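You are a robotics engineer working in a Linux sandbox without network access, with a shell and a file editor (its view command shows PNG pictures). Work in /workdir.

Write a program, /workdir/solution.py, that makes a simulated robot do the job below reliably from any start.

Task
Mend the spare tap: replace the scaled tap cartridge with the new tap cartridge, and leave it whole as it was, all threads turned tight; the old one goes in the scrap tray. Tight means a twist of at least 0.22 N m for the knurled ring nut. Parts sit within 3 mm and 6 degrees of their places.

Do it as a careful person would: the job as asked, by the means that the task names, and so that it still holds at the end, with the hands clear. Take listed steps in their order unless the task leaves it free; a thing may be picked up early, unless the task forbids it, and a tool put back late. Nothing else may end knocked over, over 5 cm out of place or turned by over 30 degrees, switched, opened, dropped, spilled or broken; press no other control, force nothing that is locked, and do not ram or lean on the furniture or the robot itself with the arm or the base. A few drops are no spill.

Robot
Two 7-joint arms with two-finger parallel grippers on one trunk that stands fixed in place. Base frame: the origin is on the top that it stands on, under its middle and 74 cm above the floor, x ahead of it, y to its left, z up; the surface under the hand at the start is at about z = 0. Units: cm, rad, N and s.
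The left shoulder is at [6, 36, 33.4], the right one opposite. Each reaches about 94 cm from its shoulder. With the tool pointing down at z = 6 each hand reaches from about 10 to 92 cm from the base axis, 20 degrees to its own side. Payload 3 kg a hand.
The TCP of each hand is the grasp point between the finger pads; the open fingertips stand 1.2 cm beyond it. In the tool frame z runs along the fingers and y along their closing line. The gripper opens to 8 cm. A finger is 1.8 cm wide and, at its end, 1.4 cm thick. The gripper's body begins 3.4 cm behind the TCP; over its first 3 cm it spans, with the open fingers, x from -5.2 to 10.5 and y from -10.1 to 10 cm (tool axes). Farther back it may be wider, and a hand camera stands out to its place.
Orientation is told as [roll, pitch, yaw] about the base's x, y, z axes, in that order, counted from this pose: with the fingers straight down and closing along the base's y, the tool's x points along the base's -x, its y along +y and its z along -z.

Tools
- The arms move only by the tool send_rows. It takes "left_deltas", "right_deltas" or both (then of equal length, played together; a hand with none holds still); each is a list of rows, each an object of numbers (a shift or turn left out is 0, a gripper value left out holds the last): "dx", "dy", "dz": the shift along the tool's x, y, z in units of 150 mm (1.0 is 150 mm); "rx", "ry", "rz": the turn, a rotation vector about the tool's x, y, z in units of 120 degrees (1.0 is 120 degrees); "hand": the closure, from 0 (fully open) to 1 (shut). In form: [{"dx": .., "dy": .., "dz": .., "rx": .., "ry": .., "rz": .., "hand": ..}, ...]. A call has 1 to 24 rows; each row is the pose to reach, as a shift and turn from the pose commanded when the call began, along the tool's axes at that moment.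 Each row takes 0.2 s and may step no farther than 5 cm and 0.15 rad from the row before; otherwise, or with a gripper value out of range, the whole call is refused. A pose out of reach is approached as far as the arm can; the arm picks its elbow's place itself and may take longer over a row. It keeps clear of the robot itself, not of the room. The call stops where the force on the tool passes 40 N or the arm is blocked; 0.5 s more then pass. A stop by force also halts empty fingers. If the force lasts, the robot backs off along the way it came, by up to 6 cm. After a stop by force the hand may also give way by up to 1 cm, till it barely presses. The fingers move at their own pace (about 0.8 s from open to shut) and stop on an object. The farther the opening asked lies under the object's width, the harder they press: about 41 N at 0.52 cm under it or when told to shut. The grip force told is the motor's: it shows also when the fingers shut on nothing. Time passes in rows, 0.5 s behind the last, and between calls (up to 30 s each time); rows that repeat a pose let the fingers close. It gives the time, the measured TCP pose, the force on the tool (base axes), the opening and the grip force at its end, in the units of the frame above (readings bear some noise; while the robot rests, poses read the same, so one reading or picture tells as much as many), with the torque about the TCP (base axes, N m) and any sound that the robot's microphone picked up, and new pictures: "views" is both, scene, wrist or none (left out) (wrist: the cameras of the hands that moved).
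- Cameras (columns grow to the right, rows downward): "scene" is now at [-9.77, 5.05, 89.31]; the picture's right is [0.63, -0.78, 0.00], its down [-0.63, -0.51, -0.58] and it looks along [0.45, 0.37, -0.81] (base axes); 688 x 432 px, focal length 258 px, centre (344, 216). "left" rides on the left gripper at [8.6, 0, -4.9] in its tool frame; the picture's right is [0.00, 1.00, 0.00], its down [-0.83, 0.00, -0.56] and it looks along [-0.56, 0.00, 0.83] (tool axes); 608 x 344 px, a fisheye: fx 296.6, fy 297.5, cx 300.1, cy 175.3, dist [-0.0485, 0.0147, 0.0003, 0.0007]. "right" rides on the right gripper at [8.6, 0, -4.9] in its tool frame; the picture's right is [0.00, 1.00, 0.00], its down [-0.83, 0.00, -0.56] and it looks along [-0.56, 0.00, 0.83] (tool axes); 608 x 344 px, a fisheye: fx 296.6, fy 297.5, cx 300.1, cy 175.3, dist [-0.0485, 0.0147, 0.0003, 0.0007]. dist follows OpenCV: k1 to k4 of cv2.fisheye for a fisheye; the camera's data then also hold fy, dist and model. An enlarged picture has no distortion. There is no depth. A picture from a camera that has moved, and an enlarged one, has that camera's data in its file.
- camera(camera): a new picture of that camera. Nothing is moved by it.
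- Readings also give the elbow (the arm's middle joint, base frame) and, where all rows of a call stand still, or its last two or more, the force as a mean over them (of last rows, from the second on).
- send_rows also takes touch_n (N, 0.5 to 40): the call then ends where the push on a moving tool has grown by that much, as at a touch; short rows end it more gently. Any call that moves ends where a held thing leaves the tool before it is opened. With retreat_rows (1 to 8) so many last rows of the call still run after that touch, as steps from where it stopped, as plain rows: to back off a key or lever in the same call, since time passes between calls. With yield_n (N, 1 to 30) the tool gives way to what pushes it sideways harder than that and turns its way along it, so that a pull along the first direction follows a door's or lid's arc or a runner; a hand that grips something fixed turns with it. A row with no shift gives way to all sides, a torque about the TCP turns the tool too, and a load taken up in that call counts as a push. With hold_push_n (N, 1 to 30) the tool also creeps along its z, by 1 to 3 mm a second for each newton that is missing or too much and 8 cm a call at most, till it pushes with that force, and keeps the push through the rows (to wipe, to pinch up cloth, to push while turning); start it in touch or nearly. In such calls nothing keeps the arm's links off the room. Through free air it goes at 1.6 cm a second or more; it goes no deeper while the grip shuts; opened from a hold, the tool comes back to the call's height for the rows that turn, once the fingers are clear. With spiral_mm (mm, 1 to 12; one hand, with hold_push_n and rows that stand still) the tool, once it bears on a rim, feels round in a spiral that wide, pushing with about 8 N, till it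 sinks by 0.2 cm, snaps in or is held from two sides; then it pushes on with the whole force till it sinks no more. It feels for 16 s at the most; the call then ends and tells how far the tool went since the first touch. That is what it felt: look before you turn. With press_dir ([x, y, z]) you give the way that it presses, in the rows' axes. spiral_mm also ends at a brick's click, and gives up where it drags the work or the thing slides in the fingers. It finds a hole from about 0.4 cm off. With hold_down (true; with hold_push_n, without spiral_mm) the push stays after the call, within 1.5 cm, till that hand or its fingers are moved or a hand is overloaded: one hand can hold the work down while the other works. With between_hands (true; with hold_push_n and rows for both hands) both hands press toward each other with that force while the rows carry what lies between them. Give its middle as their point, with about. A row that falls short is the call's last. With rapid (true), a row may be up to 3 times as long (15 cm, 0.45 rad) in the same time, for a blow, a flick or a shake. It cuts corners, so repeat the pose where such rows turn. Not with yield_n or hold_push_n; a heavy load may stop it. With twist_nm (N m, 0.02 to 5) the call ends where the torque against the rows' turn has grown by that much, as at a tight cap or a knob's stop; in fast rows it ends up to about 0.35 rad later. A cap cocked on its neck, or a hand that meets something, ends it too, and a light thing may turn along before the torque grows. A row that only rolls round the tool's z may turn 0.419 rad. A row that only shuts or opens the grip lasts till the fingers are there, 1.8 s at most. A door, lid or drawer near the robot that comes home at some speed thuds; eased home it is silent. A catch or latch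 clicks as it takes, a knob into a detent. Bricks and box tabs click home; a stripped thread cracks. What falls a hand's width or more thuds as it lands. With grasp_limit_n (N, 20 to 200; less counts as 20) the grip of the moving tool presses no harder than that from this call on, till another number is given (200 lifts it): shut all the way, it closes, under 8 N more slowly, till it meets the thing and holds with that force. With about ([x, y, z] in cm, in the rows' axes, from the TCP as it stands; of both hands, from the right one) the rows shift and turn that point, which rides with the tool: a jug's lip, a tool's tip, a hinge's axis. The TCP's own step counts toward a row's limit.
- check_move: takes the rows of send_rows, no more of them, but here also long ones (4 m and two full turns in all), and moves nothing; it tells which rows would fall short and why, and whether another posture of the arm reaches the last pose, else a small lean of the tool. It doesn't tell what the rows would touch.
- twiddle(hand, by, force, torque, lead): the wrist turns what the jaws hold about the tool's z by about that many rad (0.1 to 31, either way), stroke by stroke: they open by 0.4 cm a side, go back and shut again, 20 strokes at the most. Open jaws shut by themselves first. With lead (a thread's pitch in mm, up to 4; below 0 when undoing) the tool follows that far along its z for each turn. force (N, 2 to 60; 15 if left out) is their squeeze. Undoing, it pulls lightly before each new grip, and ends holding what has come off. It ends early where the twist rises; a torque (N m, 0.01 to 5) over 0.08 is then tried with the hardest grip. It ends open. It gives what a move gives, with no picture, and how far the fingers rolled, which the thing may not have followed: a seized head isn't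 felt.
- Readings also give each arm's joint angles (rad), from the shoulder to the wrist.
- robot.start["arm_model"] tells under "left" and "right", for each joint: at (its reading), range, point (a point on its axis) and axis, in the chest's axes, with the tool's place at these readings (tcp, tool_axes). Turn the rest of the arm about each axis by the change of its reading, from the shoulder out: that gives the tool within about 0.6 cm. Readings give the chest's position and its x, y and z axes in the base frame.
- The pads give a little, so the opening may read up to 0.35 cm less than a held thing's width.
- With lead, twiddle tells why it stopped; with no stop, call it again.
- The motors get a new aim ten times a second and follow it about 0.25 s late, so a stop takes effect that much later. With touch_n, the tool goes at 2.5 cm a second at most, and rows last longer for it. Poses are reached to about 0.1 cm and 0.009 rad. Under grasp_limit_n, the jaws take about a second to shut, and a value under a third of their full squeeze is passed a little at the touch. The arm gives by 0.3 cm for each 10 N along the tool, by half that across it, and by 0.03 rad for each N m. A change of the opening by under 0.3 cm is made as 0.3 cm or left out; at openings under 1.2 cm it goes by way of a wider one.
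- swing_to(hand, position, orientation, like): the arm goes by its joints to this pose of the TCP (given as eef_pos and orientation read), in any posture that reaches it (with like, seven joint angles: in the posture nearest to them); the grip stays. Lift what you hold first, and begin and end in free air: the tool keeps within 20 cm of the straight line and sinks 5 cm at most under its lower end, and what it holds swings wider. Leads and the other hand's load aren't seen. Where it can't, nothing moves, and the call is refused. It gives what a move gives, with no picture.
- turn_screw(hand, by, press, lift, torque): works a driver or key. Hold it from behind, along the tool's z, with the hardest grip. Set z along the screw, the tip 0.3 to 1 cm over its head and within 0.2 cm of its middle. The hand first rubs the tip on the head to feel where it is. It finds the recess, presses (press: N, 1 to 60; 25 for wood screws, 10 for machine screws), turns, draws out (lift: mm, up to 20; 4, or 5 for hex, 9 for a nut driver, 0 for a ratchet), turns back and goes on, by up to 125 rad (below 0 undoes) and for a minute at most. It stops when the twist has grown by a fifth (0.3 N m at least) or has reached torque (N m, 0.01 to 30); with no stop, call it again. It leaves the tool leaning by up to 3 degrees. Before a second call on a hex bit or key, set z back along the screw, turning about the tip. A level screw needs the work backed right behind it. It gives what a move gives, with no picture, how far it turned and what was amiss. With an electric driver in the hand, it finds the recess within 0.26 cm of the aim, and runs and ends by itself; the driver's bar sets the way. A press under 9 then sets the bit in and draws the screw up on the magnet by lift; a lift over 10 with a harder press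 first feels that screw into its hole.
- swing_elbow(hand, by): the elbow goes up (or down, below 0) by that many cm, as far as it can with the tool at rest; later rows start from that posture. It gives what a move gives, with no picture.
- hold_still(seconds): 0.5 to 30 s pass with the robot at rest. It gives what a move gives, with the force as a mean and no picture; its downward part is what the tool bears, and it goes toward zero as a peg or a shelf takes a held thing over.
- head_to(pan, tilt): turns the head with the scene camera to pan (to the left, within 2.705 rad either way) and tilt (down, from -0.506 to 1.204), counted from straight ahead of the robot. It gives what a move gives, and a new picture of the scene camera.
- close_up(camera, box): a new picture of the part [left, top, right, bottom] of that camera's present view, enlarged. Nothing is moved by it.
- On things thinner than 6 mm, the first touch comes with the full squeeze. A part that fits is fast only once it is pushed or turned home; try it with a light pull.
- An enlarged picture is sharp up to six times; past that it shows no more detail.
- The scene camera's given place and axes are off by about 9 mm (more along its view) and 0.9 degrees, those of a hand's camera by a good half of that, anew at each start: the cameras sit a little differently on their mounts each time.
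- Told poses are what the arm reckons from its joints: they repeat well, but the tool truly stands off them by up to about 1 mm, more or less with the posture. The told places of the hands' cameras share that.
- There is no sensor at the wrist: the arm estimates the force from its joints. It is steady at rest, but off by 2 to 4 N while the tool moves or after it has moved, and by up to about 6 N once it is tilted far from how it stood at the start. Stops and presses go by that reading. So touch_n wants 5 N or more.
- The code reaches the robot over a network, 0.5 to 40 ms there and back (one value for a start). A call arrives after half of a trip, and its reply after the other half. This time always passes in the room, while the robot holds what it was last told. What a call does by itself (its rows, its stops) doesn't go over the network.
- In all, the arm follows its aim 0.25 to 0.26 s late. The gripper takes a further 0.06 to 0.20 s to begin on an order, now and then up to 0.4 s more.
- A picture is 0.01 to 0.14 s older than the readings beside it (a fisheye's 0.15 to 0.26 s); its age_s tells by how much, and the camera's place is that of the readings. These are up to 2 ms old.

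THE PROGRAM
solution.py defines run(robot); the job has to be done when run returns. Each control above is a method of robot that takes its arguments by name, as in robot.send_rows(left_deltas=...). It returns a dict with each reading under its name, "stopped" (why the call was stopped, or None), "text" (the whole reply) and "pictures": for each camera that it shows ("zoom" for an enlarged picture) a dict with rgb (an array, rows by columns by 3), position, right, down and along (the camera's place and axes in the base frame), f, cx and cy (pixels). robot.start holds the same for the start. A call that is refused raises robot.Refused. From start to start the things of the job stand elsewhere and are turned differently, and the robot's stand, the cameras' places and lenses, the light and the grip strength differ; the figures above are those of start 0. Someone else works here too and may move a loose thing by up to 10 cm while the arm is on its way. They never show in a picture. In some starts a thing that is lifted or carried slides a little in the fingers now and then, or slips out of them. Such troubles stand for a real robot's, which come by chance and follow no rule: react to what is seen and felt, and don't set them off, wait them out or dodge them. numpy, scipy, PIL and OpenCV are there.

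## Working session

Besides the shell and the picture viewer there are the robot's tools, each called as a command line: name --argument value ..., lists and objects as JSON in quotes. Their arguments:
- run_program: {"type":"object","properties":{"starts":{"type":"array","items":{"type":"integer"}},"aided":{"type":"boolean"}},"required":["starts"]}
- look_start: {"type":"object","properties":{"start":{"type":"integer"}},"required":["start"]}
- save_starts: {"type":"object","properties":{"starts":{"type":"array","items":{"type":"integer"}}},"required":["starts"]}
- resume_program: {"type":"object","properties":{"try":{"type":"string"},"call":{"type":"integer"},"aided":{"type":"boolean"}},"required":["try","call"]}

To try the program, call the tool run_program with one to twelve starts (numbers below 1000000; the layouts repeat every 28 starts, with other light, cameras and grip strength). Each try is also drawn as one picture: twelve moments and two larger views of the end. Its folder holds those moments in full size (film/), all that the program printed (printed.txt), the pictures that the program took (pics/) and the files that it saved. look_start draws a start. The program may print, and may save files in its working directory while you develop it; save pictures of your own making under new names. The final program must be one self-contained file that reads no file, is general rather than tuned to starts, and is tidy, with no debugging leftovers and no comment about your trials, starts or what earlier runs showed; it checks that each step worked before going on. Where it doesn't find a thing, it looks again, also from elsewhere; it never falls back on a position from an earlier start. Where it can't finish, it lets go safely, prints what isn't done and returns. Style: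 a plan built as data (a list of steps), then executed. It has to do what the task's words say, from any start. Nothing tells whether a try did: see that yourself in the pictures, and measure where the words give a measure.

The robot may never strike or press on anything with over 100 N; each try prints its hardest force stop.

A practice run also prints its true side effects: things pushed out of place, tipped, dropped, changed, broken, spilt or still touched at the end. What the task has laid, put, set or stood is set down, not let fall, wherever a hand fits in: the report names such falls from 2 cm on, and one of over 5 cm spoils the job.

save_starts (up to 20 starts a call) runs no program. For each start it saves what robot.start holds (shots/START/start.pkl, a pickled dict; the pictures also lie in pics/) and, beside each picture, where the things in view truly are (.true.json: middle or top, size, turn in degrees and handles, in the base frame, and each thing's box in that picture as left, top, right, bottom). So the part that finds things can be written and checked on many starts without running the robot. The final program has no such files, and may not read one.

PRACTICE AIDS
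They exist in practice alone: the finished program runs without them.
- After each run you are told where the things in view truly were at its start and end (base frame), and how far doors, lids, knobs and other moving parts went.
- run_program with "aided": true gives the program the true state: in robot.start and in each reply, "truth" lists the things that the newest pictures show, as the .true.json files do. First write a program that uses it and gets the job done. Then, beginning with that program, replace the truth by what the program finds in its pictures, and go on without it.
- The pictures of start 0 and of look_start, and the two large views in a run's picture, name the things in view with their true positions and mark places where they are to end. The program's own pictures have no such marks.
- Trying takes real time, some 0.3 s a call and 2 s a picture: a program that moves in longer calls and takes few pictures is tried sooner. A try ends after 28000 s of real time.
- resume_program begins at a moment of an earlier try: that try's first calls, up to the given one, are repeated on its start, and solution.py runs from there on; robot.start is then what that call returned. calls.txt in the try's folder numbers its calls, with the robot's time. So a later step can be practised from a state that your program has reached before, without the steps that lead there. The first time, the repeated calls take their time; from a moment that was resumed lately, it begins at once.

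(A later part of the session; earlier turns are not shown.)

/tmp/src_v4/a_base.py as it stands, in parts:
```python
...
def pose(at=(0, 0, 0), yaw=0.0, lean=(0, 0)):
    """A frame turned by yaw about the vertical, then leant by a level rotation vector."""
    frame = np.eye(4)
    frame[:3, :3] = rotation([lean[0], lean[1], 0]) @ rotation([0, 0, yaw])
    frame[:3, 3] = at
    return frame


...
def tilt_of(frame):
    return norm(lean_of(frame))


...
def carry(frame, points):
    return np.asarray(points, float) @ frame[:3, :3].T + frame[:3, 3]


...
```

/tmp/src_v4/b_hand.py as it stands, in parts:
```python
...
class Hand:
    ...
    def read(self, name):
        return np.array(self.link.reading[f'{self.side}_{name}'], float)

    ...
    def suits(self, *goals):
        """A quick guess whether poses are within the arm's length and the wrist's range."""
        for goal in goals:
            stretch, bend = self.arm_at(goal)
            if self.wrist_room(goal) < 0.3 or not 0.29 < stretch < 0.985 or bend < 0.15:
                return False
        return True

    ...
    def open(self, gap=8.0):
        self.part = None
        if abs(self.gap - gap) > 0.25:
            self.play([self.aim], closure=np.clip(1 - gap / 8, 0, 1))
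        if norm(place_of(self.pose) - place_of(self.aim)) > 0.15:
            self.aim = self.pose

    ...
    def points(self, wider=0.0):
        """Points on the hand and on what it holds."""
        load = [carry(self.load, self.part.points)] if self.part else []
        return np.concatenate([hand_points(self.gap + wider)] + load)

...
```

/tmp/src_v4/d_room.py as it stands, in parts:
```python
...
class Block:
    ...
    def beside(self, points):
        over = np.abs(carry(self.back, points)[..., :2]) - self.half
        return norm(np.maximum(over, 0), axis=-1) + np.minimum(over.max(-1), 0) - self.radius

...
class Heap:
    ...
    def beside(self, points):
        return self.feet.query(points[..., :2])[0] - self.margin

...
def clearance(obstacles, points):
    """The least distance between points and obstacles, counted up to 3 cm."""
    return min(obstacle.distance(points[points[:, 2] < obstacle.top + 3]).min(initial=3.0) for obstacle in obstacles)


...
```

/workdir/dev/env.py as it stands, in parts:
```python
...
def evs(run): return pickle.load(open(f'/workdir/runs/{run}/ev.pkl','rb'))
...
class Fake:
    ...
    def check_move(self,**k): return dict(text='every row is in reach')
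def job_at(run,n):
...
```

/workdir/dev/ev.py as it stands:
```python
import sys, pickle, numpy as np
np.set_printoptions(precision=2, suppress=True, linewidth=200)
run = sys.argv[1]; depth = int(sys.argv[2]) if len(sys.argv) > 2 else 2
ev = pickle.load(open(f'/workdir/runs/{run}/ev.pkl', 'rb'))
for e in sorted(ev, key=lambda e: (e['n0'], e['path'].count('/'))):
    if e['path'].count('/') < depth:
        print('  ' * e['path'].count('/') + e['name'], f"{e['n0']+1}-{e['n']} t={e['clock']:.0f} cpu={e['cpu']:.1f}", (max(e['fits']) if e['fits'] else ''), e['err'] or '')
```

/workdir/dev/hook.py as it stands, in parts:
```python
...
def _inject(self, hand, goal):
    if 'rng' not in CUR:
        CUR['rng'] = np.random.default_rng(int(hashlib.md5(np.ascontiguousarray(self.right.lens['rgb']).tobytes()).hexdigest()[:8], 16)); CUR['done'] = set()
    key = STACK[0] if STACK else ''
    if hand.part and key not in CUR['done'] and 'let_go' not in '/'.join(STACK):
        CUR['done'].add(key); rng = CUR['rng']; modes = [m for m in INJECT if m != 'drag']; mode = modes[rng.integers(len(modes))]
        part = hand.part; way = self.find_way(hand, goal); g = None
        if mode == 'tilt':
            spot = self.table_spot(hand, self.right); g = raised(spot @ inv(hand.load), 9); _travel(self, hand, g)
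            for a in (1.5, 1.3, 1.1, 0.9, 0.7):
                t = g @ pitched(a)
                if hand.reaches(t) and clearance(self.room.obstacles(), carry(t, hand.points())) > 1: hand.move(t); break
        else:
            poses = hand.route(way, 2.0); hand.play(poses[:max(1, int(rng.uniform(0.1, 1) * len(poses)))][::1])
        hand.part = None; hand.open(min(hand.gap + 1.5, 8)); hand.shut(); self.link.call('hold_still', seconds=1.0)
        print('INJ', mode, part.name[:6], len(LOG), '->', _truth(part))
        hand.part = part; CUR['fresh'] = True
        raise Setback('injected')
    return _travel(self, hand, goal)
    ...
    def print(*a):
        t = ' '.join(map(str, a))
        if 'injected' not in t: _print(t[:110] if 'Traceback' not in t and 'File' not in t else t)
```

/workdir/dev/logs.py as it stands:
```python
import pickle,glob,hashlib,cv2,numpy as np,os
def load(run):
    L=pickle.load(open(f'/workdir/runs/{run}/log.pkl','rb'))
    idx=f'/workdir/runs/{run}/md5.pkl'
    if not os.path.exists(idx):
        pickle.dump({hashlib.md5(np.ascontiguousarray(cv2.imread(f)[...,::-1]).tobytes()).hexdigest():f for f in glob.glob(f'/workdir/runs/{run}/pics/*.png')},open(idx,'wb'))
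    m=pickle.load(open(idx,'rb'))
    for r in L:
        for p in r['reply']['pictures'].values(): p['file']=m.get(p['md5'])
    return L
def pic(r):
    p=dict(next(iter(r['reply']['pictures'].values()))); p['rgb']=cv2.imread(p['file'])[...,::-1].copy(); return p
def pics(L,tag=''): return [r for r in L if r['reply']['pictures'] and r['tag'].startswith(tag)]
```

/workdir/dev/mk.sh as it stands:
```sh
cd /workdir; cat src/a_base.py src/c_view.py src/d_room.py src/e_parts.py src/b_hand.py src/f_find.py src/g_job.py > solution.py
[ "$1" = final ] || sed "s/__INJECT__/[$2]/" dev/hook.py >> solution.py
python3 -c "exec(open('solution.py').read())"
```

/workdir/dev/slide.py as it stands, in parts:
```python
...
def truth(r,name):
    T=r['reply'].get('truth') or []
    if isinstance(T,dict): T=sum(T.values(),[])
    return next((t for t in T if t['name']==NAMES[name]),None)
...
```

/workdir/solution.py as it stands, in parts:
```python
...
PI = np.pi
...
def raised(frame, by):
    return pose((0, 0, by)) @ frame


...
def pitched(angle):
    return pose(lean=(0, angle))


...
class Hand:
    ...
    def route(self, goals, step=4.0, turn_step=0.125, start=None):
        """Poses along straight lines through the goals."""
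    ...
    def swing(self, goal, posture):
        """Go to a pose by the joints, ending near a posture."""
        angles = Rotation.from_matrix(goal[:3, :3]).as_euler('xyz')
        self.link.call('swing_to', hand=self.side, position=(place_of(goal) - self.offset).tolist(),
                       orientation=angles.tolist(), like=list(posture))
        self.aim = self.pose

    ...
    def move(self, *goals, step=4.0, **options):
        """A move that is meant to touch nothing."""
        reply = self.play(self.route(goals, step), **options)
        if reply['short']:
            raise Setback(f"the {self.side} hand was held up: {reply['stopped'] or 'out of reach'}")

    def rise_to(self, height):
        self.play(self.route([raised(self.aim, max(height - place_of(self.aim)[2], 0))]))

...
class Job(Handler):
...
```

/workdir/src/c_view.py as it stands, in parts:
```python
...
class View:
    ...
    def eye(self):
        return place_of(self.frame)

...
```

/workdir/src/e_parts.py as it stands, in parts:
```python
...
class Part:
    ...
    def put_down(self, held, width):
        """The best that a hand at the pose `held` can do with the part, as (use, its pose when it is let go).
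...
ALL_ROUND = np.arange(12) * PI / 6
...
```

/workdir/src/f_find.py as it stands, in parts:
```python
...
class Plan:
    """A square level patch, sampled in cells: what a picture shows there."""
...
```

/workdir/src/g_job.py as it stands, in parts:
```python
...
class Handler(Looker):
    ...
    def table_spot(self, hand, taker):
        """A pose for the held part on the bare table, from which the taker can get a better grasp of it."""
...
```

```bash
cd /workdir; cat > dev/seq.py <<'EOF'
"""Picks and put-downs of a run, with the true poses."""
exec(open('/workdir/dev/env.py').read())
from slide import truth
run=sys.argv[1]; lo,hi=(int(sys.argv[2]),int(sys.argv[3])) if len(sys.argv)>2 else (0,9999)
L=load(run); ev=evs(run)
def tr(n,name):
    for r in L[n::-1]:
        t=truth(r,name)
        if t: return f"{t['centre']} y{t['yaw']:.0f} t{t['tilt']}"
for e in sorted(ev,key=lambda e:e['n']):
    k=e['name'].split(':')
    if not lo<=e['n']<=hi: continue
    if k[0]=='pick' and e['n']-e['n0']>6:
        h=e['state']['hands'][k[1]]
        print(e['n'],'pick',k[1],k[2][:6],tr(e['n']-3,k[2]),'hand tilt',round(tilt_of(h['pose']),2),'gap',h['gap'],(e['err'] or '')[:60])
    if k[0]=='set_down':
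        h=L[e['n0']]['state']['hands'][k[1]]; r=[r for r in L[e['n0']:e['n']] if r['tag'].endswith('set_down:'+k[1])]
        print(e['n'],'  down',k[1],'tilt',round(tilt_of(h['pose']),2),'held',tr(e['n0'],h['part']),'->',tr(e['n']-1,h['part']),(e['err'] or '')[:60])
EOF
python3 dev/seq.py 029_start0 80 540; python3 dev/seq.py 029_start17 420 1250
```

```text
159 pick right new ca [36.7, 11.4, 1.9] y-120 t90 hand tilt 0.0 gap 2.27 
185   down right tilt 0.0 held [36.6, 10.6, 6.4] y-86 t90 -> [36.5, 10.5, 1.9] y-86 t90 
200 pick right new ca [36.5, 10.5, 1.9] y-86 t90 hand tilt 0.01 gap 2.27 
227   down right tilt 0.02 held [35.9, 13.0, 6.0] y-19 t89 -> [35.9, 13.0, 1.9] y-18 t90 
241 pick right new ca [35.9, 13.0, 1.9] y-18 t90 hand tilt 0.1 gap 2.27 
268   down right tilt 0.11 held [35.7, 12.9, 6.0] y-18 t89 -> [35.8, 12.9, 1.9] y-18 t90 
282 pick right new ca [35.8, 12.9, 1.9] y-18 t90 hand tilt 0.01 gap 2.27 
309   down right tilt 0.01 held [36.5, 13.2, 5.9] y-108 t90 -> [36.6, 13.1, 1.9] y-107 t90 
324 pick right new ca [36.6, 13.1, 1.9] y-107 t90 hand tilt 0.0 gap 2.27 
351   down right tilt 0.01 held [35.8, 13.0, 6.0] y-17 t90 -> [35.8, 13.0, 1.9] y-17 t90 
365 pick right new ca [35.8, 13.0, 1.9] y-17 t90 hand tilt 0.2 gap 0.84 
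391   down right tilt 0.18 held [36.6, 10.5, 6.2] y-90 t91 -> [36.4, 10.4, 1.9] y-90 t90 
405 pick right new ca [36.4, 10.4, 1.9] y-90 t90 hand tilt 0.09 gap 2.27 
433   down right tilt 0.1 held [36.5, 11.0, 6.0] y-61 t90 -> [36.9, 10.2, 1.9] y-60 t90 
450 pick right new ca [36.9, 10.2, 1.9] y-60 t90 hand tilt 0.4 gap 3.38 
464   down right tilt 0.86 held [14.3, -7.4, 8.6] y87 t18 -> [15.6, -8.2, 4.2] y92 t0 
479 pick right new ca [15.6, -8.2, 4.2] y92 t0 hand tilt 0.1 gap 0.86 
492   down right tilt 0.1 held [35.7, 12.0, 8.4] y61 t0 -> [35.7, 12.0, 4.2] y60 t0 
506 pick right new ca [35.7, 12.0, 4.2] y60 t0 hand tilt 0.01 gap 0.84 
519   down right tilt 0.01 held [35.4, 8.9, 8.2] y-59 t1 -> [35.4, 8.9, 4.2] y-60 t0 
531 pick right handle [35.5, 28.9, 15.0] y-90 t3 hand tilt 0.0 gap 4.13 
421 pick right handle [35.5, 38.9, 15.0] y-90 t3 hand tilt 0.0 gap 4.16 
494 pick right handle [35.1, 21.3, 1.7] y4 t0 hand tilt 0.05 gap 4.16 
521   down right tilt 0.0 held [23.7, 29.0, 6.7] y37 t3 -> [23.3, 29.6, 1.7] y34 t0 
529 pick right handle [23.3, 29.6, 1.7] y34 t0 hand tilt 0.3 gap 6.16 
549 pick right handle [23.3, 29.6, 1.7] y34 t0 hand tilt 0.01 gap 4.18 
562   down right tilt 0.01 held [38.1, 23.5, 5.8] y0 t0 -> [38.2, 23.6, 1.7] y0 t0 
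576 pick right handle [38.2, 23.6, 1.7] y0 t0 hand tilt 0.0 gap 4.14 
589   down right tilt 0.0 held [36.6, 19.0, 5.7] y0 t0 -> [36.6, 19.1, 1.7] y0 t0 
603 pick right handle [36.6, 19.1, 1.7] y0 t0 hand tilt 0.0 gap 4.18 
616   down right tilt 0.0 held [36.9, 21.8, 5.9] y90 t0 -> [36.9, 21.8, 1.7] y90 t0 
630 pick right handle [36.9, 21.8, 1.7] y90 t0 hand tilt 0.1 gap 4.14 
643   down right tilt 0.11 held [36.9, 21.8, 5.8] y90 t1 -> [36.8, 21.8, 1.7] y90 t0 
656 pick right handle [36.8, 21.8, 1.7] y90 t0 hand tilt 0.01 gap 4.18 
669   down right tilt 0.0 held [38.1, 23.5, 5.8] y0 t0 -> [38.2, 23.6, 1.7] y0 t0 
683 pick right handle [38.2, 23.6, 1.7] y0 t0 hand tilt 0.01 gap 4.14 
696   down right tilt 0.01 held [38.5, 22.2, 5.7] y119 t0 -> [38.6, 22.2, 1.7] y119 t0 
712 pick right handle [38.6, 22.2, 1.7] y119 t0 hand tilt 0.01 gap 4.14 
725   down right tilt 0.01 held [38.5, 21.8, 5.8] y30 t0 -> [38.6, 22.0, 1.7] y30 t0 
739 pick right handle [38.6, 22.0, 1.7] y30 t0 hand tilt 0.0 gap 4.16 
748   down right tilt 0.0 held [38.5, 20.4, 5.9] y29 t0 -> [38.6, 20.4, 1.7] y29 t0 Setback('the handle did not come to rest')
764   down right tilt 0.0 held [38.1, 22.0, 5.4] y0 t0 -> [38.2, 22.1, 1.7] y0 t0 
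777 pick right handle [38.2, 22.1, 1.7] y0 t0 hand tilt 0.0 gap 4.16 
790   down right tilt 0.0 held [36.7, 19.0, 5.8] y0 t0 -> [36.7, 19.1, 1.7] y0 t0 
802 pick right handle [36.7, 19.1, 1.7] y0 t0 hand tilt 0.01 gap 4.16 
815   down right tilt 0.02 held [37.1, 19.1, 5.8] y-30 t1 -> [36.9, 19.1, 1.7] y-30 t0 
828 pick right handle [36.9, 19.1, 1.7] y-30 t0 hand tilt 0.01 gap 4.14 
841   down right tilt 0.01 held [35.3, 22.2, 5.9] y60 t1 -> [35.3, 22.3, 1.7] y60 t0 
854 pick right handle [35.3, 22.3, 1.7] y60 t0 hand tilt 0.0 gap 1.78 
867   down right tilt 0.0 held [38.3, 22.3, 5.8] y60 t0 -> [38.4, 22.4, 1.7] y60 t0 
881 pick right handle [38.4, 22.4, 1.7] y60 t0 hand tilt 0.09 gap 1.78 
894   down right tilt 0.09 held [38.4, 22.3, 5.8] y60 t0 -> [38.5, 22.3, 1.7] y60 t0 
908 pick right handle [38.5, 22.3, 1.7] y60 t0 hand tilt 0.0 gap 1.78 
921   down right tilt 0.0 held [38.3, 22.3, 5.8] y60 t0 -> [38.3, 22.3, 1.7] y60 t0 
938 pick right handle [38.3, 22.3, 1.7] y60 t0 hand tilt 0.1 gap 1.78 
951   down right tilt 0.09 held [36.9, 23.9, 5.7] y120 t1 -> [37.0, 23.9, 1.7] y120 t0 
965 pick right handle [37.0, 23.9, 1.7] y120 t0 hand tilt 0.1 gap 1.78 
978   down right tilt 0.09 held [38.3, 21.9, 5.7] y0 t1 -> [38.3, 22.0, 1.7] y1 t0 
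991 pick right handle [38.3, 22.0, 1.7] y1 t0 hand tilt 0.0 gap 4.16 
1004   down right tilt 0.0 held [36.6, 22.0, 5.8] y0 t0 -> [36.6, 22.0, 1.7] y0 t0 
1018 pick right handle [36.6, 22.0, 1.7] y0 t0 hand tilt 0.1 gap 4.18 
1031   down right tilt 0.01 held [36.9, 21.7, 5.7] y89 t5 -> [37.0, 22.0, 1.7] y90 t0 
1044 pick right handle [37.0, 22.0, 1.7] y90 t0 hand tilt 0.11 gap 4.14 
1053   down right tilt 0.11 held [37.0, 23.6, 5.7] y-30 t1 -> [36.9, 23.7, 1.7] y-30 t1 Setback('the handle did not come to rest')
1069   down right tilt 0.11 held [36.8, 22.1, 5.6] y-30 t1 -> [36.9, 22.1, 1.7] y-30 t0 
1083 pick right handle [36.9, 22.1, 1.7] y-30 t0 hand tilt 0.0 gap 4.14 
1096   down right tilt 0.01 held [37.1, 23.6, 5.8] y-30 t0 -> [37.1, 23.7, 1.7] y-30 t0 
1109 pick right handle [37.1, 23.7, 1.7] y-30 t0 hand tilt 0.1 gap 4.18 
1122   down right tilt 0.1 held [37.0, 25.2, 5.8] y-30 t0 -> [37.1, 25.2, 1.7] y-30 t0 
1136 pick right handle [37.1, 25.2, 1.7] y-30 t0 hand tilt 0.1 gap 4.14 
1149   down right tilt 0.1 held [37.1, 19.1, 5.7] y-31 t0 -> [37.1, 19.1, 1.7] y-31 t0 
1163 pick right handle [37.1, 19.1, 1.7] y-31 t0 hand tilt 0.1 gap 4.14 
1176   down right tilt 0.0 held [37.1, 22.2, 6.2] y-29 t5 -> [37.1, 22.2, 1.7] y-31 t0 
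1190 pick right handle [37.1, 22.2, 1.7] y-31 t0 hand tilt 0.2 gap 4.14 
1203   down right tilt 0.2 held [35.3, 13.2, 5.9] y59 t0 -> [35.3, 13.2, 1.7] y60 t0 
1218 pick right handle [35.3, 13.2, 1.7] y60 t0 hand tilt 0.0 gap 4.16 
1232   down right tilt 0.0 held [42.8, 23.7, 5.8] y-150 t0 -> [42.7, 23.7, 1.7] y-150 t0 
1244 pick right dome c [35.5, 35.5, 12.3] y-90 t0 hand tilt 0.01 gap 4.74 
```

```bash
cd /workdir; python3 dev/ev.py 029_start17 6 | awk '/ 55[0-9]-| 56[0-9]-/' | cut -c1-120 | head -24;  python3 dev/ev.py 029_start0 6 | awk '/ 20[0-9]-| 22[89]-|16[0-9]-/' | cut -c1-120 | head -40
```

```text
    set_aside:right:right 550-562 t=921 cpu=6.7 0.59 
      sight_load:right 550-551 t=903 cpu=0.2 0.54 
      table_spot:right:right 552-552 t=903 cpu=4.6  
        choose_spot:right 552-551 t=903 cpu=4.2  
        choose_spot:right 552-552 t=903 cpu=0.3  
      travel:right 553-554 t=912 cpu=0.1  
      set_down:right 555-562 t=921 cpu=1.8 0.59 
        sight_load:right 555-556 t=912 cpu=0.2 0.56 
        locate:right:handle 561-562 t=921 cpu=1.6 0.59 
          sight_part:right:handle 561-562 t=921 cpu=1.6 0.59 
    take:handle 563-576 t=941 cpu=4.1 0.45 
      pick:right:handle 563-562 t=921 cpu=0.0  
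      pick:right:handle 563-576 t=941 cpu=4.1 0.45 
        approach:right:handle 563-562 t=921 cpu=0.0  
        approach:right:handle 563-567 t=926 cpu=2.0 0.45 
          choose_grasp:right:handle 563-562 t=921 cpu=0.0  
          choose_grasp:right:handle 563-563 t=921 cpu=0.6  
          travel:right 564-565 t=925 cpu=0.0  
          locate:right:handle 566-567 t=926 cpu=1.3 0.45 
    set_aside:right:right 160-185 t=278 cpu=38.4 0.46 
      sight_load:right 160-161 t=239 cpu=0.3 0.42 
      table_spot:right:right 162-162 t=239 cpu=16.9  
        choose_spot:right 162-161 t=239 cpu=16.4  
        choose_spot:right 162-162 t=239 cpu=0.2  
      travel:right 163-164 t=257 cpu=0.1  
      set_down:right 165-185 t=278 cpu=21.1 0.46 
        sight_load:right 165-166 t=258 cpu=0.3 0.46 
    set_aside:right:right 201-227 t=367 cpu=37.3 0.54 
      sight_load:right 201-202 t=325 cpu=0.3 0.54 
      table_spot:right:right 203-203 t=325 cpu=15.4  
        choose_spot:right 203-202 t=325 cpu=14.9  
        choose_spot:right 203-203 t=325 cpu=0.2  
      travel:right 204-205 t=344 cpu=0.1  
      set_down:right 206-227 t=367 cpu=21.5 0.48 
        sight_load:right 206-207 t=346 cpu=0.3 0.48 
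    take:new cartridge 228-241 t=411 cpu=7.3 0.42 
      pick:right:new cartridge 228-227 t=367 cpu=0.0  
      pick:right:new cartridge 228-227 t=367 cpu=0.3  
      pick:left:new cartridge 228-227 t=367 cpu=0.2  
      pick:right:new cartridge 228-241 t=411 cpu=6.7 0.42 
        approach:right:new cartridge 228-227 t=367 cpu=0.0  
        approach:right:new cartridge 228-227 t=367 cpu=0.3  
        approach:left:new cartridge 228-227 t=367 cpu=0.2  
        approach:right:new cartridge 228-232 t=395 cpu=4.3 0.42 
          find_fallen:new cartridge 228-227 t=367 cpu=20.7 0.44 
          choose_grasp:right:new cartridge 228-227 t=367 cpu=0.0  
          choose_grasp:right:new cartridge 228-227 t=367 cpu=0.3  
          choose_grasp:left:new cartridge 228-227 t=367 cpu=0.2  
          choose_grasp:right:new cartridge 228-228 t=367 cpu=0.6  
          travel:right 229-230 t=394 cpu=0.1  
        travel:right 1160-1161 t=1737 cpu=0.0  
        locate:right:dome cover 1162-1163 t=1738 cpu=0.2 0.53 
          sight_part:right:dome cover 1162-1163 t=1738 cpu=0.2 0.53 
      pick:right:dome cover 1164-1163 t=1738 cpu=0.0  
      pick:right:dome cover 1164-1163 t=1738 cpu=0.4  
      pick:left:dome cover 1164-1163 t=1738 cpu=0.3  
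      pick:right:dome cover 1164-1163 t=1738 cpu=0.3  
      pick:left:dome cover 1164-1163 t=1738 cpu=0.4  
      pick:right:dome cover 1164-1163 t=1738 cpu=0.2  
```

```bash
cd /workdir; cat > /tmp/q.py <<'EOF'
exec(open('/workdir/dev/env.py').read())
ims=[]
for run,n,side in (('029_start17',552,'right'),('029_start0',162,'right'),('029_start12',None,'right'),('029_start0',None,'left')):
    if n is None:
        n=next(e['n0'] for e in evs(run) if e['name'].startswith('table_spot:'+side) and (e['err'] or side=='left' and e['n0']>800))
    job=job_at(run,n); hand=getattr(job,side); room=job.room; part=hand.part
    got={}
    def cs(hand,places,obstacles,serves=None):
        if serves: got.update(places=places,obstacles=obstacles,serves=serves)
        return np.eye(4)
    job.choose_spot=cs; job.table_spot(hand,job.right)
    use,rest=part.put_down(inv(hand.load),hand.width); points=hand.points(2.0); obstacles=got['obstacles']
    print(run,n,part.name,use,tilt_of(rest),len(got['places']))
    plan=Plan((28,18,0),38,0.2); P=plan.points; im=np.full(P.shape,255,np.uint8)
    px=lambda p: tuple(int(v) for v in ((p[:2]-P[0,0,:2])/plan.cell)[::-1])
    for o in sorted(obstacles,key=lambda o:o.top):
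        if isinstance(o,Heap):
            d=o.tree.data
            for p in d[np.argsort(d[:,2])]: c=int(max(0,220-p[2]*12)); cv2.circle(im,px(p),1,(c,c,255),-1)
        else: im[o.beside(P)<0]=int(max(0,220-o.top*12))
    for k,(c,place) in enumerate(sorted(got['places'],key=lambda p:p[0])):
        if k%2: continue
        st=0
        for yaw in ALL_ROUND:
            spot = pose(place - carry(pose(yaw=yaw) @ rest, part.middle) * [1, 1, 0], yaw) @ rest; goal = spot @ inv(hand.load)
            if hand.suits(goal) and min(clearance(obstacles, carry(goal, points)),min(t.beside(carry(spot, part.points)).min() for t in obstacles))>0.7:
                st=max(st,1+got['serves'](spot))
        cv2.circle(im,px(place),4 if k<250 else 2,[(200,200,200),(255,100,0),(0,170,0)][st],-1)
    ims.append(im[::-1,::-1].copy())
cv2.imwrite('/tmp/a.png',np.hstack(ims))
EOF
timeout 570 python3 /tmp/q.py
```

```text
029_start17 552 handle 1 0.0 580
029_start0 162 new cartridge 2 1.5707963267948966 772
029_start12 211 handle 1 0.0 699
029_start0 861 handle 1 0.0 713
```

View /tmp/a.png

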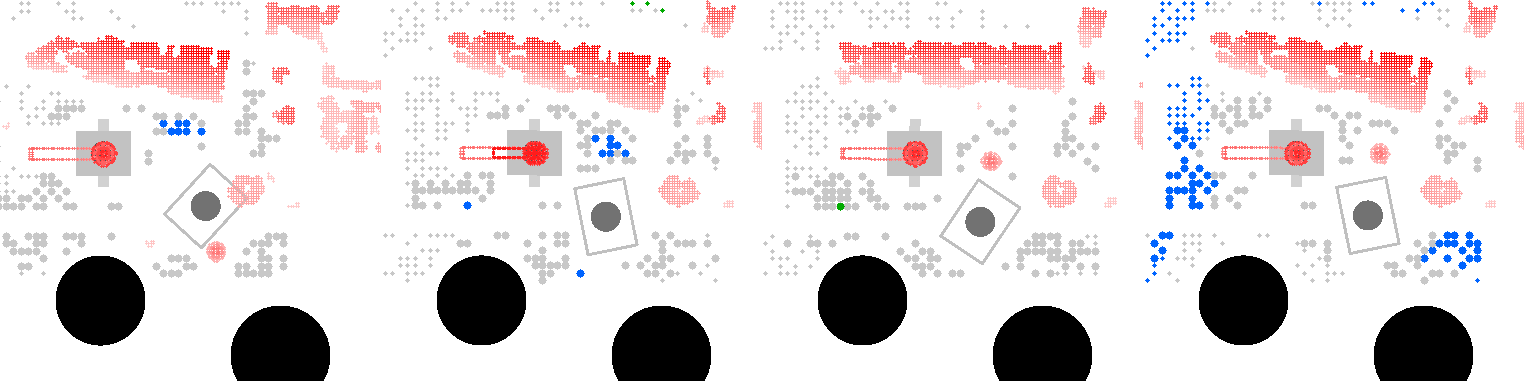

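```bash
cd /workdir; sh dev/mk.sh final; cat >> solution.py <<'EOF'

def run(robot):
    import pickle
    job = Job(robot); hand = job.right
    for each in job.hands: each.rise_to(43)
    job.left.swing(job.REST['left'], job.TUCKED)
    hand.move(pose((25, 12, 35)))
    out = []
    def ok(goal):
        rows = hand.rows(hand.route([raised(goal, 30), goal], 60.0, 0.8))
        t = robot.check_move(right_deltas=rows)['text']
        out.append((goal, t)); return 'every row is in reach' in t, t
    for centre, angles in (((6, 36), (-1.5, -0.8, -0.2)), ((-5, 0), (-0.3, 0.0, 0.6, 1.0))):
        for a in angles:
            line = []
            for yaw in (0, PI / 2, PI):
                for z in (1.5,):
                    lo, hi, why = 5.0, 29.0, ''
                    for _ in range(5):
                        r = (lo + hi) / 2
                        good, t = ok(pose((centre[0] + r * np.cos(a), centre[1] + r * np.sin(a), z), a + yaw))
                        if good: hi = r
                        else: lo, why = r, t
                    line.append(f'{hi:.1f} {why[why.find("(") :][:70]}')
            print(centre, a, ' | '.join(line))
    pickle.dump(out, open('out.pkl', 'wb'))
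    hand.move(pose((25, 12, 35), PI)); robot.camera(camera='right')
    hand.move(pose((22, 22, 30), 2.2) @ pitched(0.2)); robot.camera(camera='right')
    robot.head_to(pan=0.3, tilt=1.2)
EOF
```

```text
(no output)
```

run_program --starts '[0]' --aided true

```text
start 0: the program ran to its end; ended at 17 s after 115 calls; force stops 0; side effects: none; picture: runs/030_start0/film.png
truly, at the start (base frame, cm): new tap cartridge middle [24.6, 32.5, 4.2], turned -102.0 degrees; tap handle middle [35.5, 28.9, 15.0], turned -90.0 degrees; dome cover middle [35.5, 25.5, 12.3], turned -90.0 degrees; scrap tray top [22.8, 11.2, 0.4], turned 11.0 degrees; filter housing middle [39.1, 69.0, 6.9], turned -90.0 degrees; filter housing middle [30.3, 69.0, 6.9], turned -90.0 degrees; pump unit middle [52.5, -9.5, 7.6], turned -90.0 degrees; filter housing middle [21.5, 69.0, 6.9], turned -90.0 degrees; leaflet middle [57.6, 20.7, 13.3], turned -103.0 degrees; turned pump stand middle [52.5, -9.5, 5.0], turned -90.0 degrees; soap flask middle [43.5, -11.5, 5.6], turned -90.0 degrees
truly, at the end (base frame, cm): new tap cartridge middle [24.6, 32.5, 4.2], turned -102.0 degrees; tap handle middle [35.5, 28.9, 15.0], turned -90.0 degrees; dome cover middle [35.5, 25.5, 12.3], turned -90.0 degrees; scrap tray top [22.8, 11.2, 0.4], turned 11.0 degrees; scrap tray middle [22.8, 11.2, 1.1], turned 11.0 degrees; brush pot middle [28.5, -3.0, 2.4], turned -90.0 degrees; leaflet middle [57.6, 20.7, 13.3], turned -103.0 degrees; filter housing middle [30.3, 69.0, 6.9], turned -90.0 degrees; filter housing middle [21.5, 69.0, 6.9], turned -90.0 degrees; filter housing middle [39.1, 69.0, 6.9], turned -90.0 degrees
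(6, 36) -1.5 29.0 (row 7: the arm would meet the robot's body; short by 16.0 cm and 0.0  | 29.0 (row 2: the arm would meet the robot's body; short by 16.0 cm and 0.0  | 19.2 (row 4: the arm would meet the other arm; short by 29.9 cm and 0.0 rad
(6, 36) -0.8 21.5 (row 2: the arm would meet the robot's body; short by 7.6 cm and 0.0 r | 21.5 (row 2: the arm would meet the robot's body; short by 5.9 cm and 0.0 r | 16.2 (row 4: the arm would meet the robot's body; short by 9.2 cm and 0.0 r
(6, 36) -0.2 21.5 (row 2: the arm would meet the robot's body; short by 7.2 cm and 0.0 r | 20.8 (row 3: the arm would meet the robot's body; short by 9.6 cm and 0.0 r | 16.2 (row 5: the arm would meet the robot's body; short by 9.0 cm and 0.0 r
(-5, 0) -0.3 19.2 (row 2: the arm would meet the robot's body; short by 1.5 cm and 0.0 r | 18.5 (row 3: the arm would meet the robot's body; short by 3.9 cm and 0.0 r | 14.0 (row 5: the arm would meet the robot's body; short by 3.2 cm and 0.0 r
(-5, 0) 0.0 19.2 (row 2: the arm would meet the robot's body; short by 1.9 cm and 0.0 r | 19.2 (row 3: the arm would meet the robot's body; short by 1.0 cm and 0.0 r | 14.0 (row 5: the arm would meet the robot's body; short by 3.5 cm and 0.0 r
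(-5, 0) 0.6 18.5 (row 2: the arm would meet the robot's body; short by 1.0 cm and 0.0 r | 17.8 (row 4: the arm would meet the robot's body; short by 17.4 cm and 0.0  | 17.8 (row 6: the arm would meet the robot's body; short by 17.0 cm and 0.0 
(-5, 0) 1.0 29.0 (row 2: the arm would meet the other arm; short by 7.0 cm and 0.367 ra | 29.0 (row 4: the arm would meet the other arm; short by 2.8 cm and 0.367 ra | 29.0 (row 5: the arm would meet the other arm; short by 0.9 cm and 0.192 ra
```

```bash
cd /workdir && ls && wc -l src/*.py && cat dev/mk.sh && ls -d tries/* 2>/dev/null | tail -30
```

```text
dev
pics
runs
shots
solution.py
src
start0
tune1.txt
tune2.txt
  107 src/a_base.py
  241 src/b_hand.py
  260 src/c_view.py
   61 src/d_room.py
  138 src/e_parts.py
  186 src/f_find.py
  831 src/g_job.py
 1824 total
cd /workdir; cat src/a_base.py src/c_view.py src/d_room.py src/e_parts.py src/b_hand.py src/f_find.py src/g_job.py > solution.py
[ "$1" = final ] || sed "s/__INJECT__/[$2]/" dev/hook.py >> solution.py
python3 -c "exec(open('solution.py').read())"
```

```bash
cd /workdir && cat src/a_base.py src/c_view.py
```

```text
"""Mend the spare tap: take off handle, dome and ring nut, swap the cartridge, put all back.

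Poses are 4 x 4 matrices in the base frame, in cm. A part's frame has its origin under its axis,
z up and x along its lever or key. A hand's frame has its origin at the TCP, z up toward the wrist,
y along the closing line, and the camera on the side of -x.
"""
import re
from collections import namedtuple
from contextlib import suppress
from dataclasses import dataclass, replace
from functools import cached_property
from itertools import islice

import cv2
import numpy as np
from numpy.linalg import inv, norm
from scipy.optimize import least_squares
from scipy.spatial import cKDTree
from scipy.spatial.transform import Rotation

PI = np.pi
UP = np.array([0.0, 0.0, 1.0])


class Setback(Exception):
    """A step went wrong in a way that a new try may mend."""


class Misheld(Setback):
    """A part lies in the fingers so that it has to be put down and taken anew."""


class Failure(Exception):
    """The job cannot be finished."""


# ---------------------------------------------------------------- poses

def rotation(vector):
    return Rotation.from_rotvec(vector).as_matrix()


def pose(at=(0, 0, 0), yaw=0.0, lean=(0, 0)):
    """A frame turned by yaw about the vertical, then leant by a level rotation vector."""
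    frame = np.eye(4)
    frame[:3, :3] = rotation([lean[0], lean[1], 0]) @ rotation([0, 0, yaw])
    frame[:3, 3] = at
    return frame


def lean_of(frame):
    up = frame[:3, 2]
    side = np.hypot(up[0], up[1])
    if side < 1e-9:
        return np.array([0.0 if up[2] > 0 else PI, 0.0])
    return np.array([-up[1], up[0]]) * np.arctan2(side, up[2]) / side


def yaw_of(frame):
    level = pose(lean=-lean_of(frame)) @ frame
    return np.arctan2(level[1, 0], level[0, 0])


def tilt_of(frame):
    return norm(lean_of(frame))


def place_of(frame):
    return frame[:3, 3]


def apart(one, other):
    """The level distance between two frames."""
    return norm((place_of(one) - place_of(other))[:2])


def raised(frame, by):
    return pose((0, 0, by)) @ frame


def backed(frame, by):
    """A hand's pose, drawn back along its own axis."""
    return frame @ pose((0, 0, by))


def pitched(angle):
    return pose(lean=(0, angle))


def wrap(angle):
    return (angle + PI) % (2 * PI) - PI


def carry(frame, points):
    return np.asarray(points, float) @ frame[:3, :3].T + frame[:3, 3]


def grid(*axes):
    return np.stack(np.meshgrid(*axes, indexing='ij'), -1).reshape(-1, len(axes))


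def span(reach, step):
    """Evenly spaced values from -reach to reach, with 0 among them."""
    count = int(np.ceil(reach / step - 1e-9))
    return np.linspace(-reach, reach, 2 * count + 1)


# ---------------------------------------------------------------- pictures

def told_frame(picture):
    frame = pose(picture['position'])
    axes = np.stack([picture['right'], picture['down'], picture['along']], 1)
    frame[:3, :3] = Rotation.from_matrix(axes).as_matrix()
    return frame


def nudge(change):
    """A frame from a shift and a rotation vector."""
    frame = pose(change[:3])
    frame[:3, :3] = rotation(change[3:])
    return frame


def blur(image, sigma):
    return cv2.GaussianBlur(image, (0, 0), sigma)


def disc(radius):
    size = 2 * int(round(radius)) + 1
    return cv2.getStructuringElement(cv2.MORPH_ELLIPSE, (size, size))


def sample(image, pixels):
    """The image's values at pixels of any array shape; zero outside it."""
    flat = np.asarray(pixels, np.float32).reshape(-1, 2)
    padded = np.resize(flat, (len(flat) // 2048 + 1, 2048, 2))
    values = cv2.remap(image, padded, None, cv2.INTER_LINEAR).reshape(-1, *image.shape[2:])
    return values[:len(flat)].reshape(*pixels.shape[:-1], *image.shape[2:])


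class View:
    """A picture with its camera, and the solids (shape, pose) that the hand carries before it."""

    def __init__(self, picture, mount=np.eye(4), screens=(), cast=(0, 0, 0)):
        self.rgb = np.asarray(picture['rgb'], np.uint8)
        self.told = told_frame(picture)
        self.frame = self.told @ mount
        self.screens, self.cast = list(screens), np.float32(cast)
        self.f = picture['f']
        self.focal = np.array([picture['f'], picture.get('fy', picture['f'])])
        self.centre = np.array([picture['cx'], picture['cy']])
        self.bend = picture['dist'] if picture.get('model') == 'fisheye' else None
        self.fields = {}

    @property
    def eye(self):
        return place_of(self.frame)

    def project(self, points):
        local = (points - self.eye) @ self.frame[:3, :3]
        if self.bend is None:
            return local[..., :2] / np.maximum(local[..., 2:], 1e-3) * self.focal + self.centre
        off = np.hypot(local[..., :1], local[..., 1:2]) + 1e-9
        angle = np.arctan2(off, local[..., 2:])
        angle = angle * np.polyval([*self.bend[::-1], 1], angle * angle)
        return local[..., :2] * angle / off * self.focal + self.centre

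    def shows(self, pixels):
        return np.all((pixels > 3) & (pixels < np.array(self.rgb.shape[1::-1]) - 4), axis=-1)

    def scale_at(self, point):
        """Pixels for each cm at a point."""
        depth = norm(point - self.eye)
        return self.f / (depth if self.bend is not None else max((point - self.eye) @ self.frame[:3, 2], 1.0))

    @cached_property
    def shade(self):
        """Logarithmic colours, in which a shadow changes all channels alike."""
        return np.log(blur(self.rgb.astype(np.float32), 1.0) + 12)

    @cached_property
    def tints(self):
        """The same without the colour cast of camera and light."""
        return self.shade - self.cast

    @cached_property
    def detail(self):
        grey = self.shade.mean(2)
        return grey - blur(grey, 2.5)

    @cached_property
    def clear(self):
        """1 where the picture shows the room, 0 at its dark rim and on the screens."""
        mask = (self.rgb.max(2) > 3).astype(np.uint8)
        mask = cv2.morphologyEx(mask, cv2.MORPH_CLOSE, disc(6))
        for shape, at in self.screens:
            for piece in shape.pieces:
                corners = self.project(carry(at, piece))
                cv2.fillConvexPoly(mask, cv2.convexHull(np.clip(corners, -3000, 3000).astype(np.int32)), 0)
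        return cv2.erode(mask, disc(8), borderValue=0).astype(np.float32)

    def edges(self, sigma=0):
        """Edge strength (0 to 1) times the doubled direction of the edge's normal, spread by sigma pixels."""
        if not self.fields:
            du, dv = (cv2.Sobel(self.shade, cv2.CV_32F, *order, scale=1 / 8) for order in ((1, 0), (0, 1)))
            field = np.dstack([(du * du - dv * dv).sum(2), 2 * (du * dv).sum(2)])
            size = norm(field, axis=2) + 1e-12
            steep = np.sqrt(size)
            crest = (steep / cv2.dilate(steep, disc(2))) ** 4
            floor = max(3.5 * np.median(steep), 0.012)
            self.fields[0] = field * (crest / (size + floor ** 2))[..., None].astype(np.float32)
        if sigma not in self.fields:
            self.fields[sigma] = blur(self.fields[0], sigma) * np.float32(np.hypot(sigma, 0.7) / 0.7)
        return self.fields[sigma]

    def discount(self, solids):
        """Weaken the edges of known solids (shape, pose), so that they are not taken for something else."""
        weight = np.ones(self.rgb.shape[:2], np.float32)
        for shape, at in solids:
            radius = int(np.ceil(0.17 * self.scale_at(place_of(at))))
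            for pixel in self.project(carry(at, shape.outline(self, at, 5000, solids)[0])):
                cv2.circle(weight, np.rint(pixel).astype(int).tolist(), radius, 0.2, -1)
        self.fields = {0: self.edges() * weight[..., None]}


# ---------------------------------------------------------------- shapes, and fitting them to pictures

class Shape:
    """A solid made of a turned profile, (radius, height) from the foot round the outside, and of boxes.

    rings are further level circles, (centre, radius), that show on it.
    """

    CELL = 0.02

    def __init__(self, profile=(), boxes=(), rings=(), step=0.15):
        self.profile = np.array(profile, float).reshape(-1, 2)
        self.boxes = [(frame, inv(frame), np.array(half)) for frame, half in boxes]
        self.section = np.zeros((1, 1), np.uint8)
        points, tangents, rings, self.flanks = [], [], list(rings), np.zeros((0, 4))
        if len(profile):
            self.section = np.zeros((self.profile.max(0)[::-1] / self.CELL + 4).astype(int), np.uint8)
            cv2.fillPoly(self.section, [np.rint(self.profile / self.CELL + [0, 1]).astype(np.int32)], 1)
            self.section = cv2.erode(self.section, disc(2))
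            runs = np.roll(self.profile, -1, 0) - self.profile
            slopes = np.arctan2(runs[:, 1], runs[:, 0])
            for (radius, height), run, slope, before in zip(self.profile, runs, slopes, np.roll(slopes, 1)):
                for part in np.arange(0.5, max(norm(run) / step, 1)) / max(np.ceil(norm(run) / step), 1):
                    self.flanks = np.vstack([self.flanks, [*((radius, height) + part * run), np.sin(slope), -np.cos(slope)]])
                if radius > 0 and abs(wrap(slope - before)) > 0.4:
                    rings.append(((0, 0, height), radius))
        for centre, radius in rings:
            ring = np.exp(2j * PI * np.linspace(0, 1, max(int(2 * PI * radius / step), 20), endpoint=False))
            points.append(np.stack([ring.real, ring.imag, np.zeros(len(ring))], 1) * radius + centre)
            tangents.append(np.stack([-ring.imag, ring.real, np.zeros(len(ring))], 1))
        self.pieces = [np.concatenate(points)] if points else []
        for frame, _, half in self.boxes:
            self.pieces.append(carry(frame, grid(*[(-size, size) for size in half])))
            for axis in range(3):
                lines = [span(half[k] - step / 2, step) if k == axis else [-half[k], half[k]] for k in range(3)]
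                points.append(carry(frame, grid(*lines)))
                tangents.append(np.tile(frame[:3, axis], (len(points[-1]), 1)))
        self.creases = np.concatenate(points), np.concatenate(tangents)
        self.reach = norm(self.creases[0], axis=1).max()

    def holds(self, points):
        cell = np.rint(np.stack([points[..., 2] / self.CELL + 1, np.hypot(points[..., 0], points[..., 1]) / self.CELL]))
        rows, columns = (np.clip(index, 0, size - 1).astype(int) for index, size in zip(cell, self.section.shape))
        inside = self.section[rows, columns] > 0
        for _, back, half in self.boxes:
            inside |= np.all(np.abs(carry(back, points)) < half - 0.02, axis=-1)
        return inside

    def hides(self, points, eye):
        toward = (eye - points) / norm(eye - points, axis=1, keepdims=True)
        nearest = -np.sum(points * toward, 1)
        close = norm(points + nearest[:, None] * toward, axis=1) < self.reach + 0.5
        steps = np.maximum(nearest[close, None] - self.reach, 0) + np.arange(0, 2 * self.reach, 0.17)
        hidden = np.zeros(len(points), bool)
        hidden[close] = self.holds(points[close, None] + steps[..., None] * toward[close, None]).any(1)
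        return hidden

    def outline(self, view, frame, most=1000, screens=()):
        """Points and tangents, in the shape's frame, of the edges that a view would show."""
        eye = carry(inv(frame), view.eye)
        radius, height, out, up = self.flanks[np.abs(self.flanks[:, 2]) > 0.05].T
        cosine = (radius - up * (eye[2] - height) / out) / max(np.hypot(*eye[:2]), 1e-6)
        points, tangents = [self.creases[0]], [self.creases[1]]
        for sign in (1, -1):
            side = np.exp(1j * (np.arctan2(eye[1], eye[0]) + sign * np.arccos(np.clip(cosine, -1, 1))))
            limb = np.stack([radius * side.real, radius * side.imag, height], 1)
            along = np.cross(np.stack([out * side.real, out * side.imag, up], 1), eye - limb)
            points.append(limb[np.abs(cosine) < 1])
            tangents.append((along / norm(along, axis=1, keepdims=True))[np.abs(cosine) < 1])
        points, tangents = np.concatenate(points), np.concatenate(tangents)
        every = max(len(points) // (2 * most), 1)
        points, tangents = points[::every], tangents[::every]
        ray = (eye - points) / norm(eye - points, axis=1, keepdims=True)
        seen = view.shows(view.project(carry(frame, points))) & (np.abs(np.sum(ray * tangents, 1)) < 0.93)
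        for shape, at in [(self, frame), *view.screens, *screens]:
            seen[seen] = ~shape.hides(carry(inv(at) @ frame, points[seen]), carry(inv(at), view.eye))
        return points[seen], tangents[seen]


class Group:
    """Shapes that keep their places in one frame, among other solids (shape, pose) that may hide them."""

    def __init__(self, members, screens=()):
        self.members, self.screens = list(members), list(screens)

    def outline(self, view, frame, most=1000):
        points, tangents = [], []
        for shape, at in self.members:
            others = [(other, frame @ place) for other, place in self.members if other is not shape]
            own, along = shape.outline(view, frame @ at, most, others + self.screens)
            points.append(carry(at, own))
            tangents.append(along @ at[:3, :3].T)
        return np.concatenate(points), np.concatenate(tangents)


def trace(view, frames, points, tangents):
    """Pixels and unit normals of an outline, for one pose or a stack of poses."""
    turned = np.swapaxes(frames[..., :3, :3], -1, -2)
    placed = points @ turned + frames[..., None, :3, 3]
    pixels = view.project(placed)
    along = view.project(placed + 0.02 * tangents @ turned) - pixels
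    return pixels, along[..., ::-1] * [1, -1] / (norm(along, axis=-1, keepdims=True) + 1e-9)


def response(field, pixels, normals):
    """How well the picture's edges at the pixels agree with the normals."""
    value = sample(field, pixels)
    u, v = normals[..., 0], normals[..., 1]
    return np.minimum(value[..., 0] * (u * u - v * v) + value[..., 1] * 2 * u * v, 1.0)


def refine(views, shape, frame, freedom, pivot=None, reach=0.3):
    """Draw a pose onto the pictures' edges; gives it with a score from 0 to 1.

    freedom: how far it may shift along and turn about the axes of pivot (its own frame if left out).
    """
    pivot = frame if pivot is None else pivot
    freedom, change, local = np.array(freedom, float), np.zeros(6), inv(pivot) @ frame
    free = np.flatnonzero(freedom)
    for number, width in enumerate(np.geomspace(reach, 0.02, 9)):
        if number % 3 == 0:
            outlines = [shape.outline(view, frame) for view in views]
        slopes, misses, found = [np.diag(1 / freedom[free])], [-change[free] / freedom[free]], []
        for view, outline in zip(views, outlines):
            scale = view.scale_at(place_of(frame))
            sigma = max(width * scale, 1.0)
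            pixels, normals = trace(view, frame, *outline)
            offsets = span(2.5 * sigma, 0.7)
            agree = response(view.edges(), pixels[:, None] + offsets[:, None] * normals[:, None], normals[:, None])
            agree = np.maximum(agree, 0) * np.exp(-0.5 * (offsets / (1.3 * sigma)) ** 2)
            weight = agree ** 4 + 1e-12
            found.append(agree.max(1))
            trust = found[-1] / (4 * sigma)
            moved = np.stack([pivot @ nudge(change + 1e-3 * np.eye(6)[k]) @ local for k in free])
            slopes.append(trust[:, None] * np.sum((trace(view, moved, *outline)[0] - pixels) * normals, -1).T * 1e3)
            misses.append(trust * (weight @ offsets) / weight.sum(1))
        change[free] += np.linalg.lstsq(np.concatenate(slopes), np.concatenate(misses), rcond=None)[0]
        frame = pivot @ nudge(change) @ local
    found = np.concatenate(found)
    return frame, found.sum() / (len(found) + 15)
```

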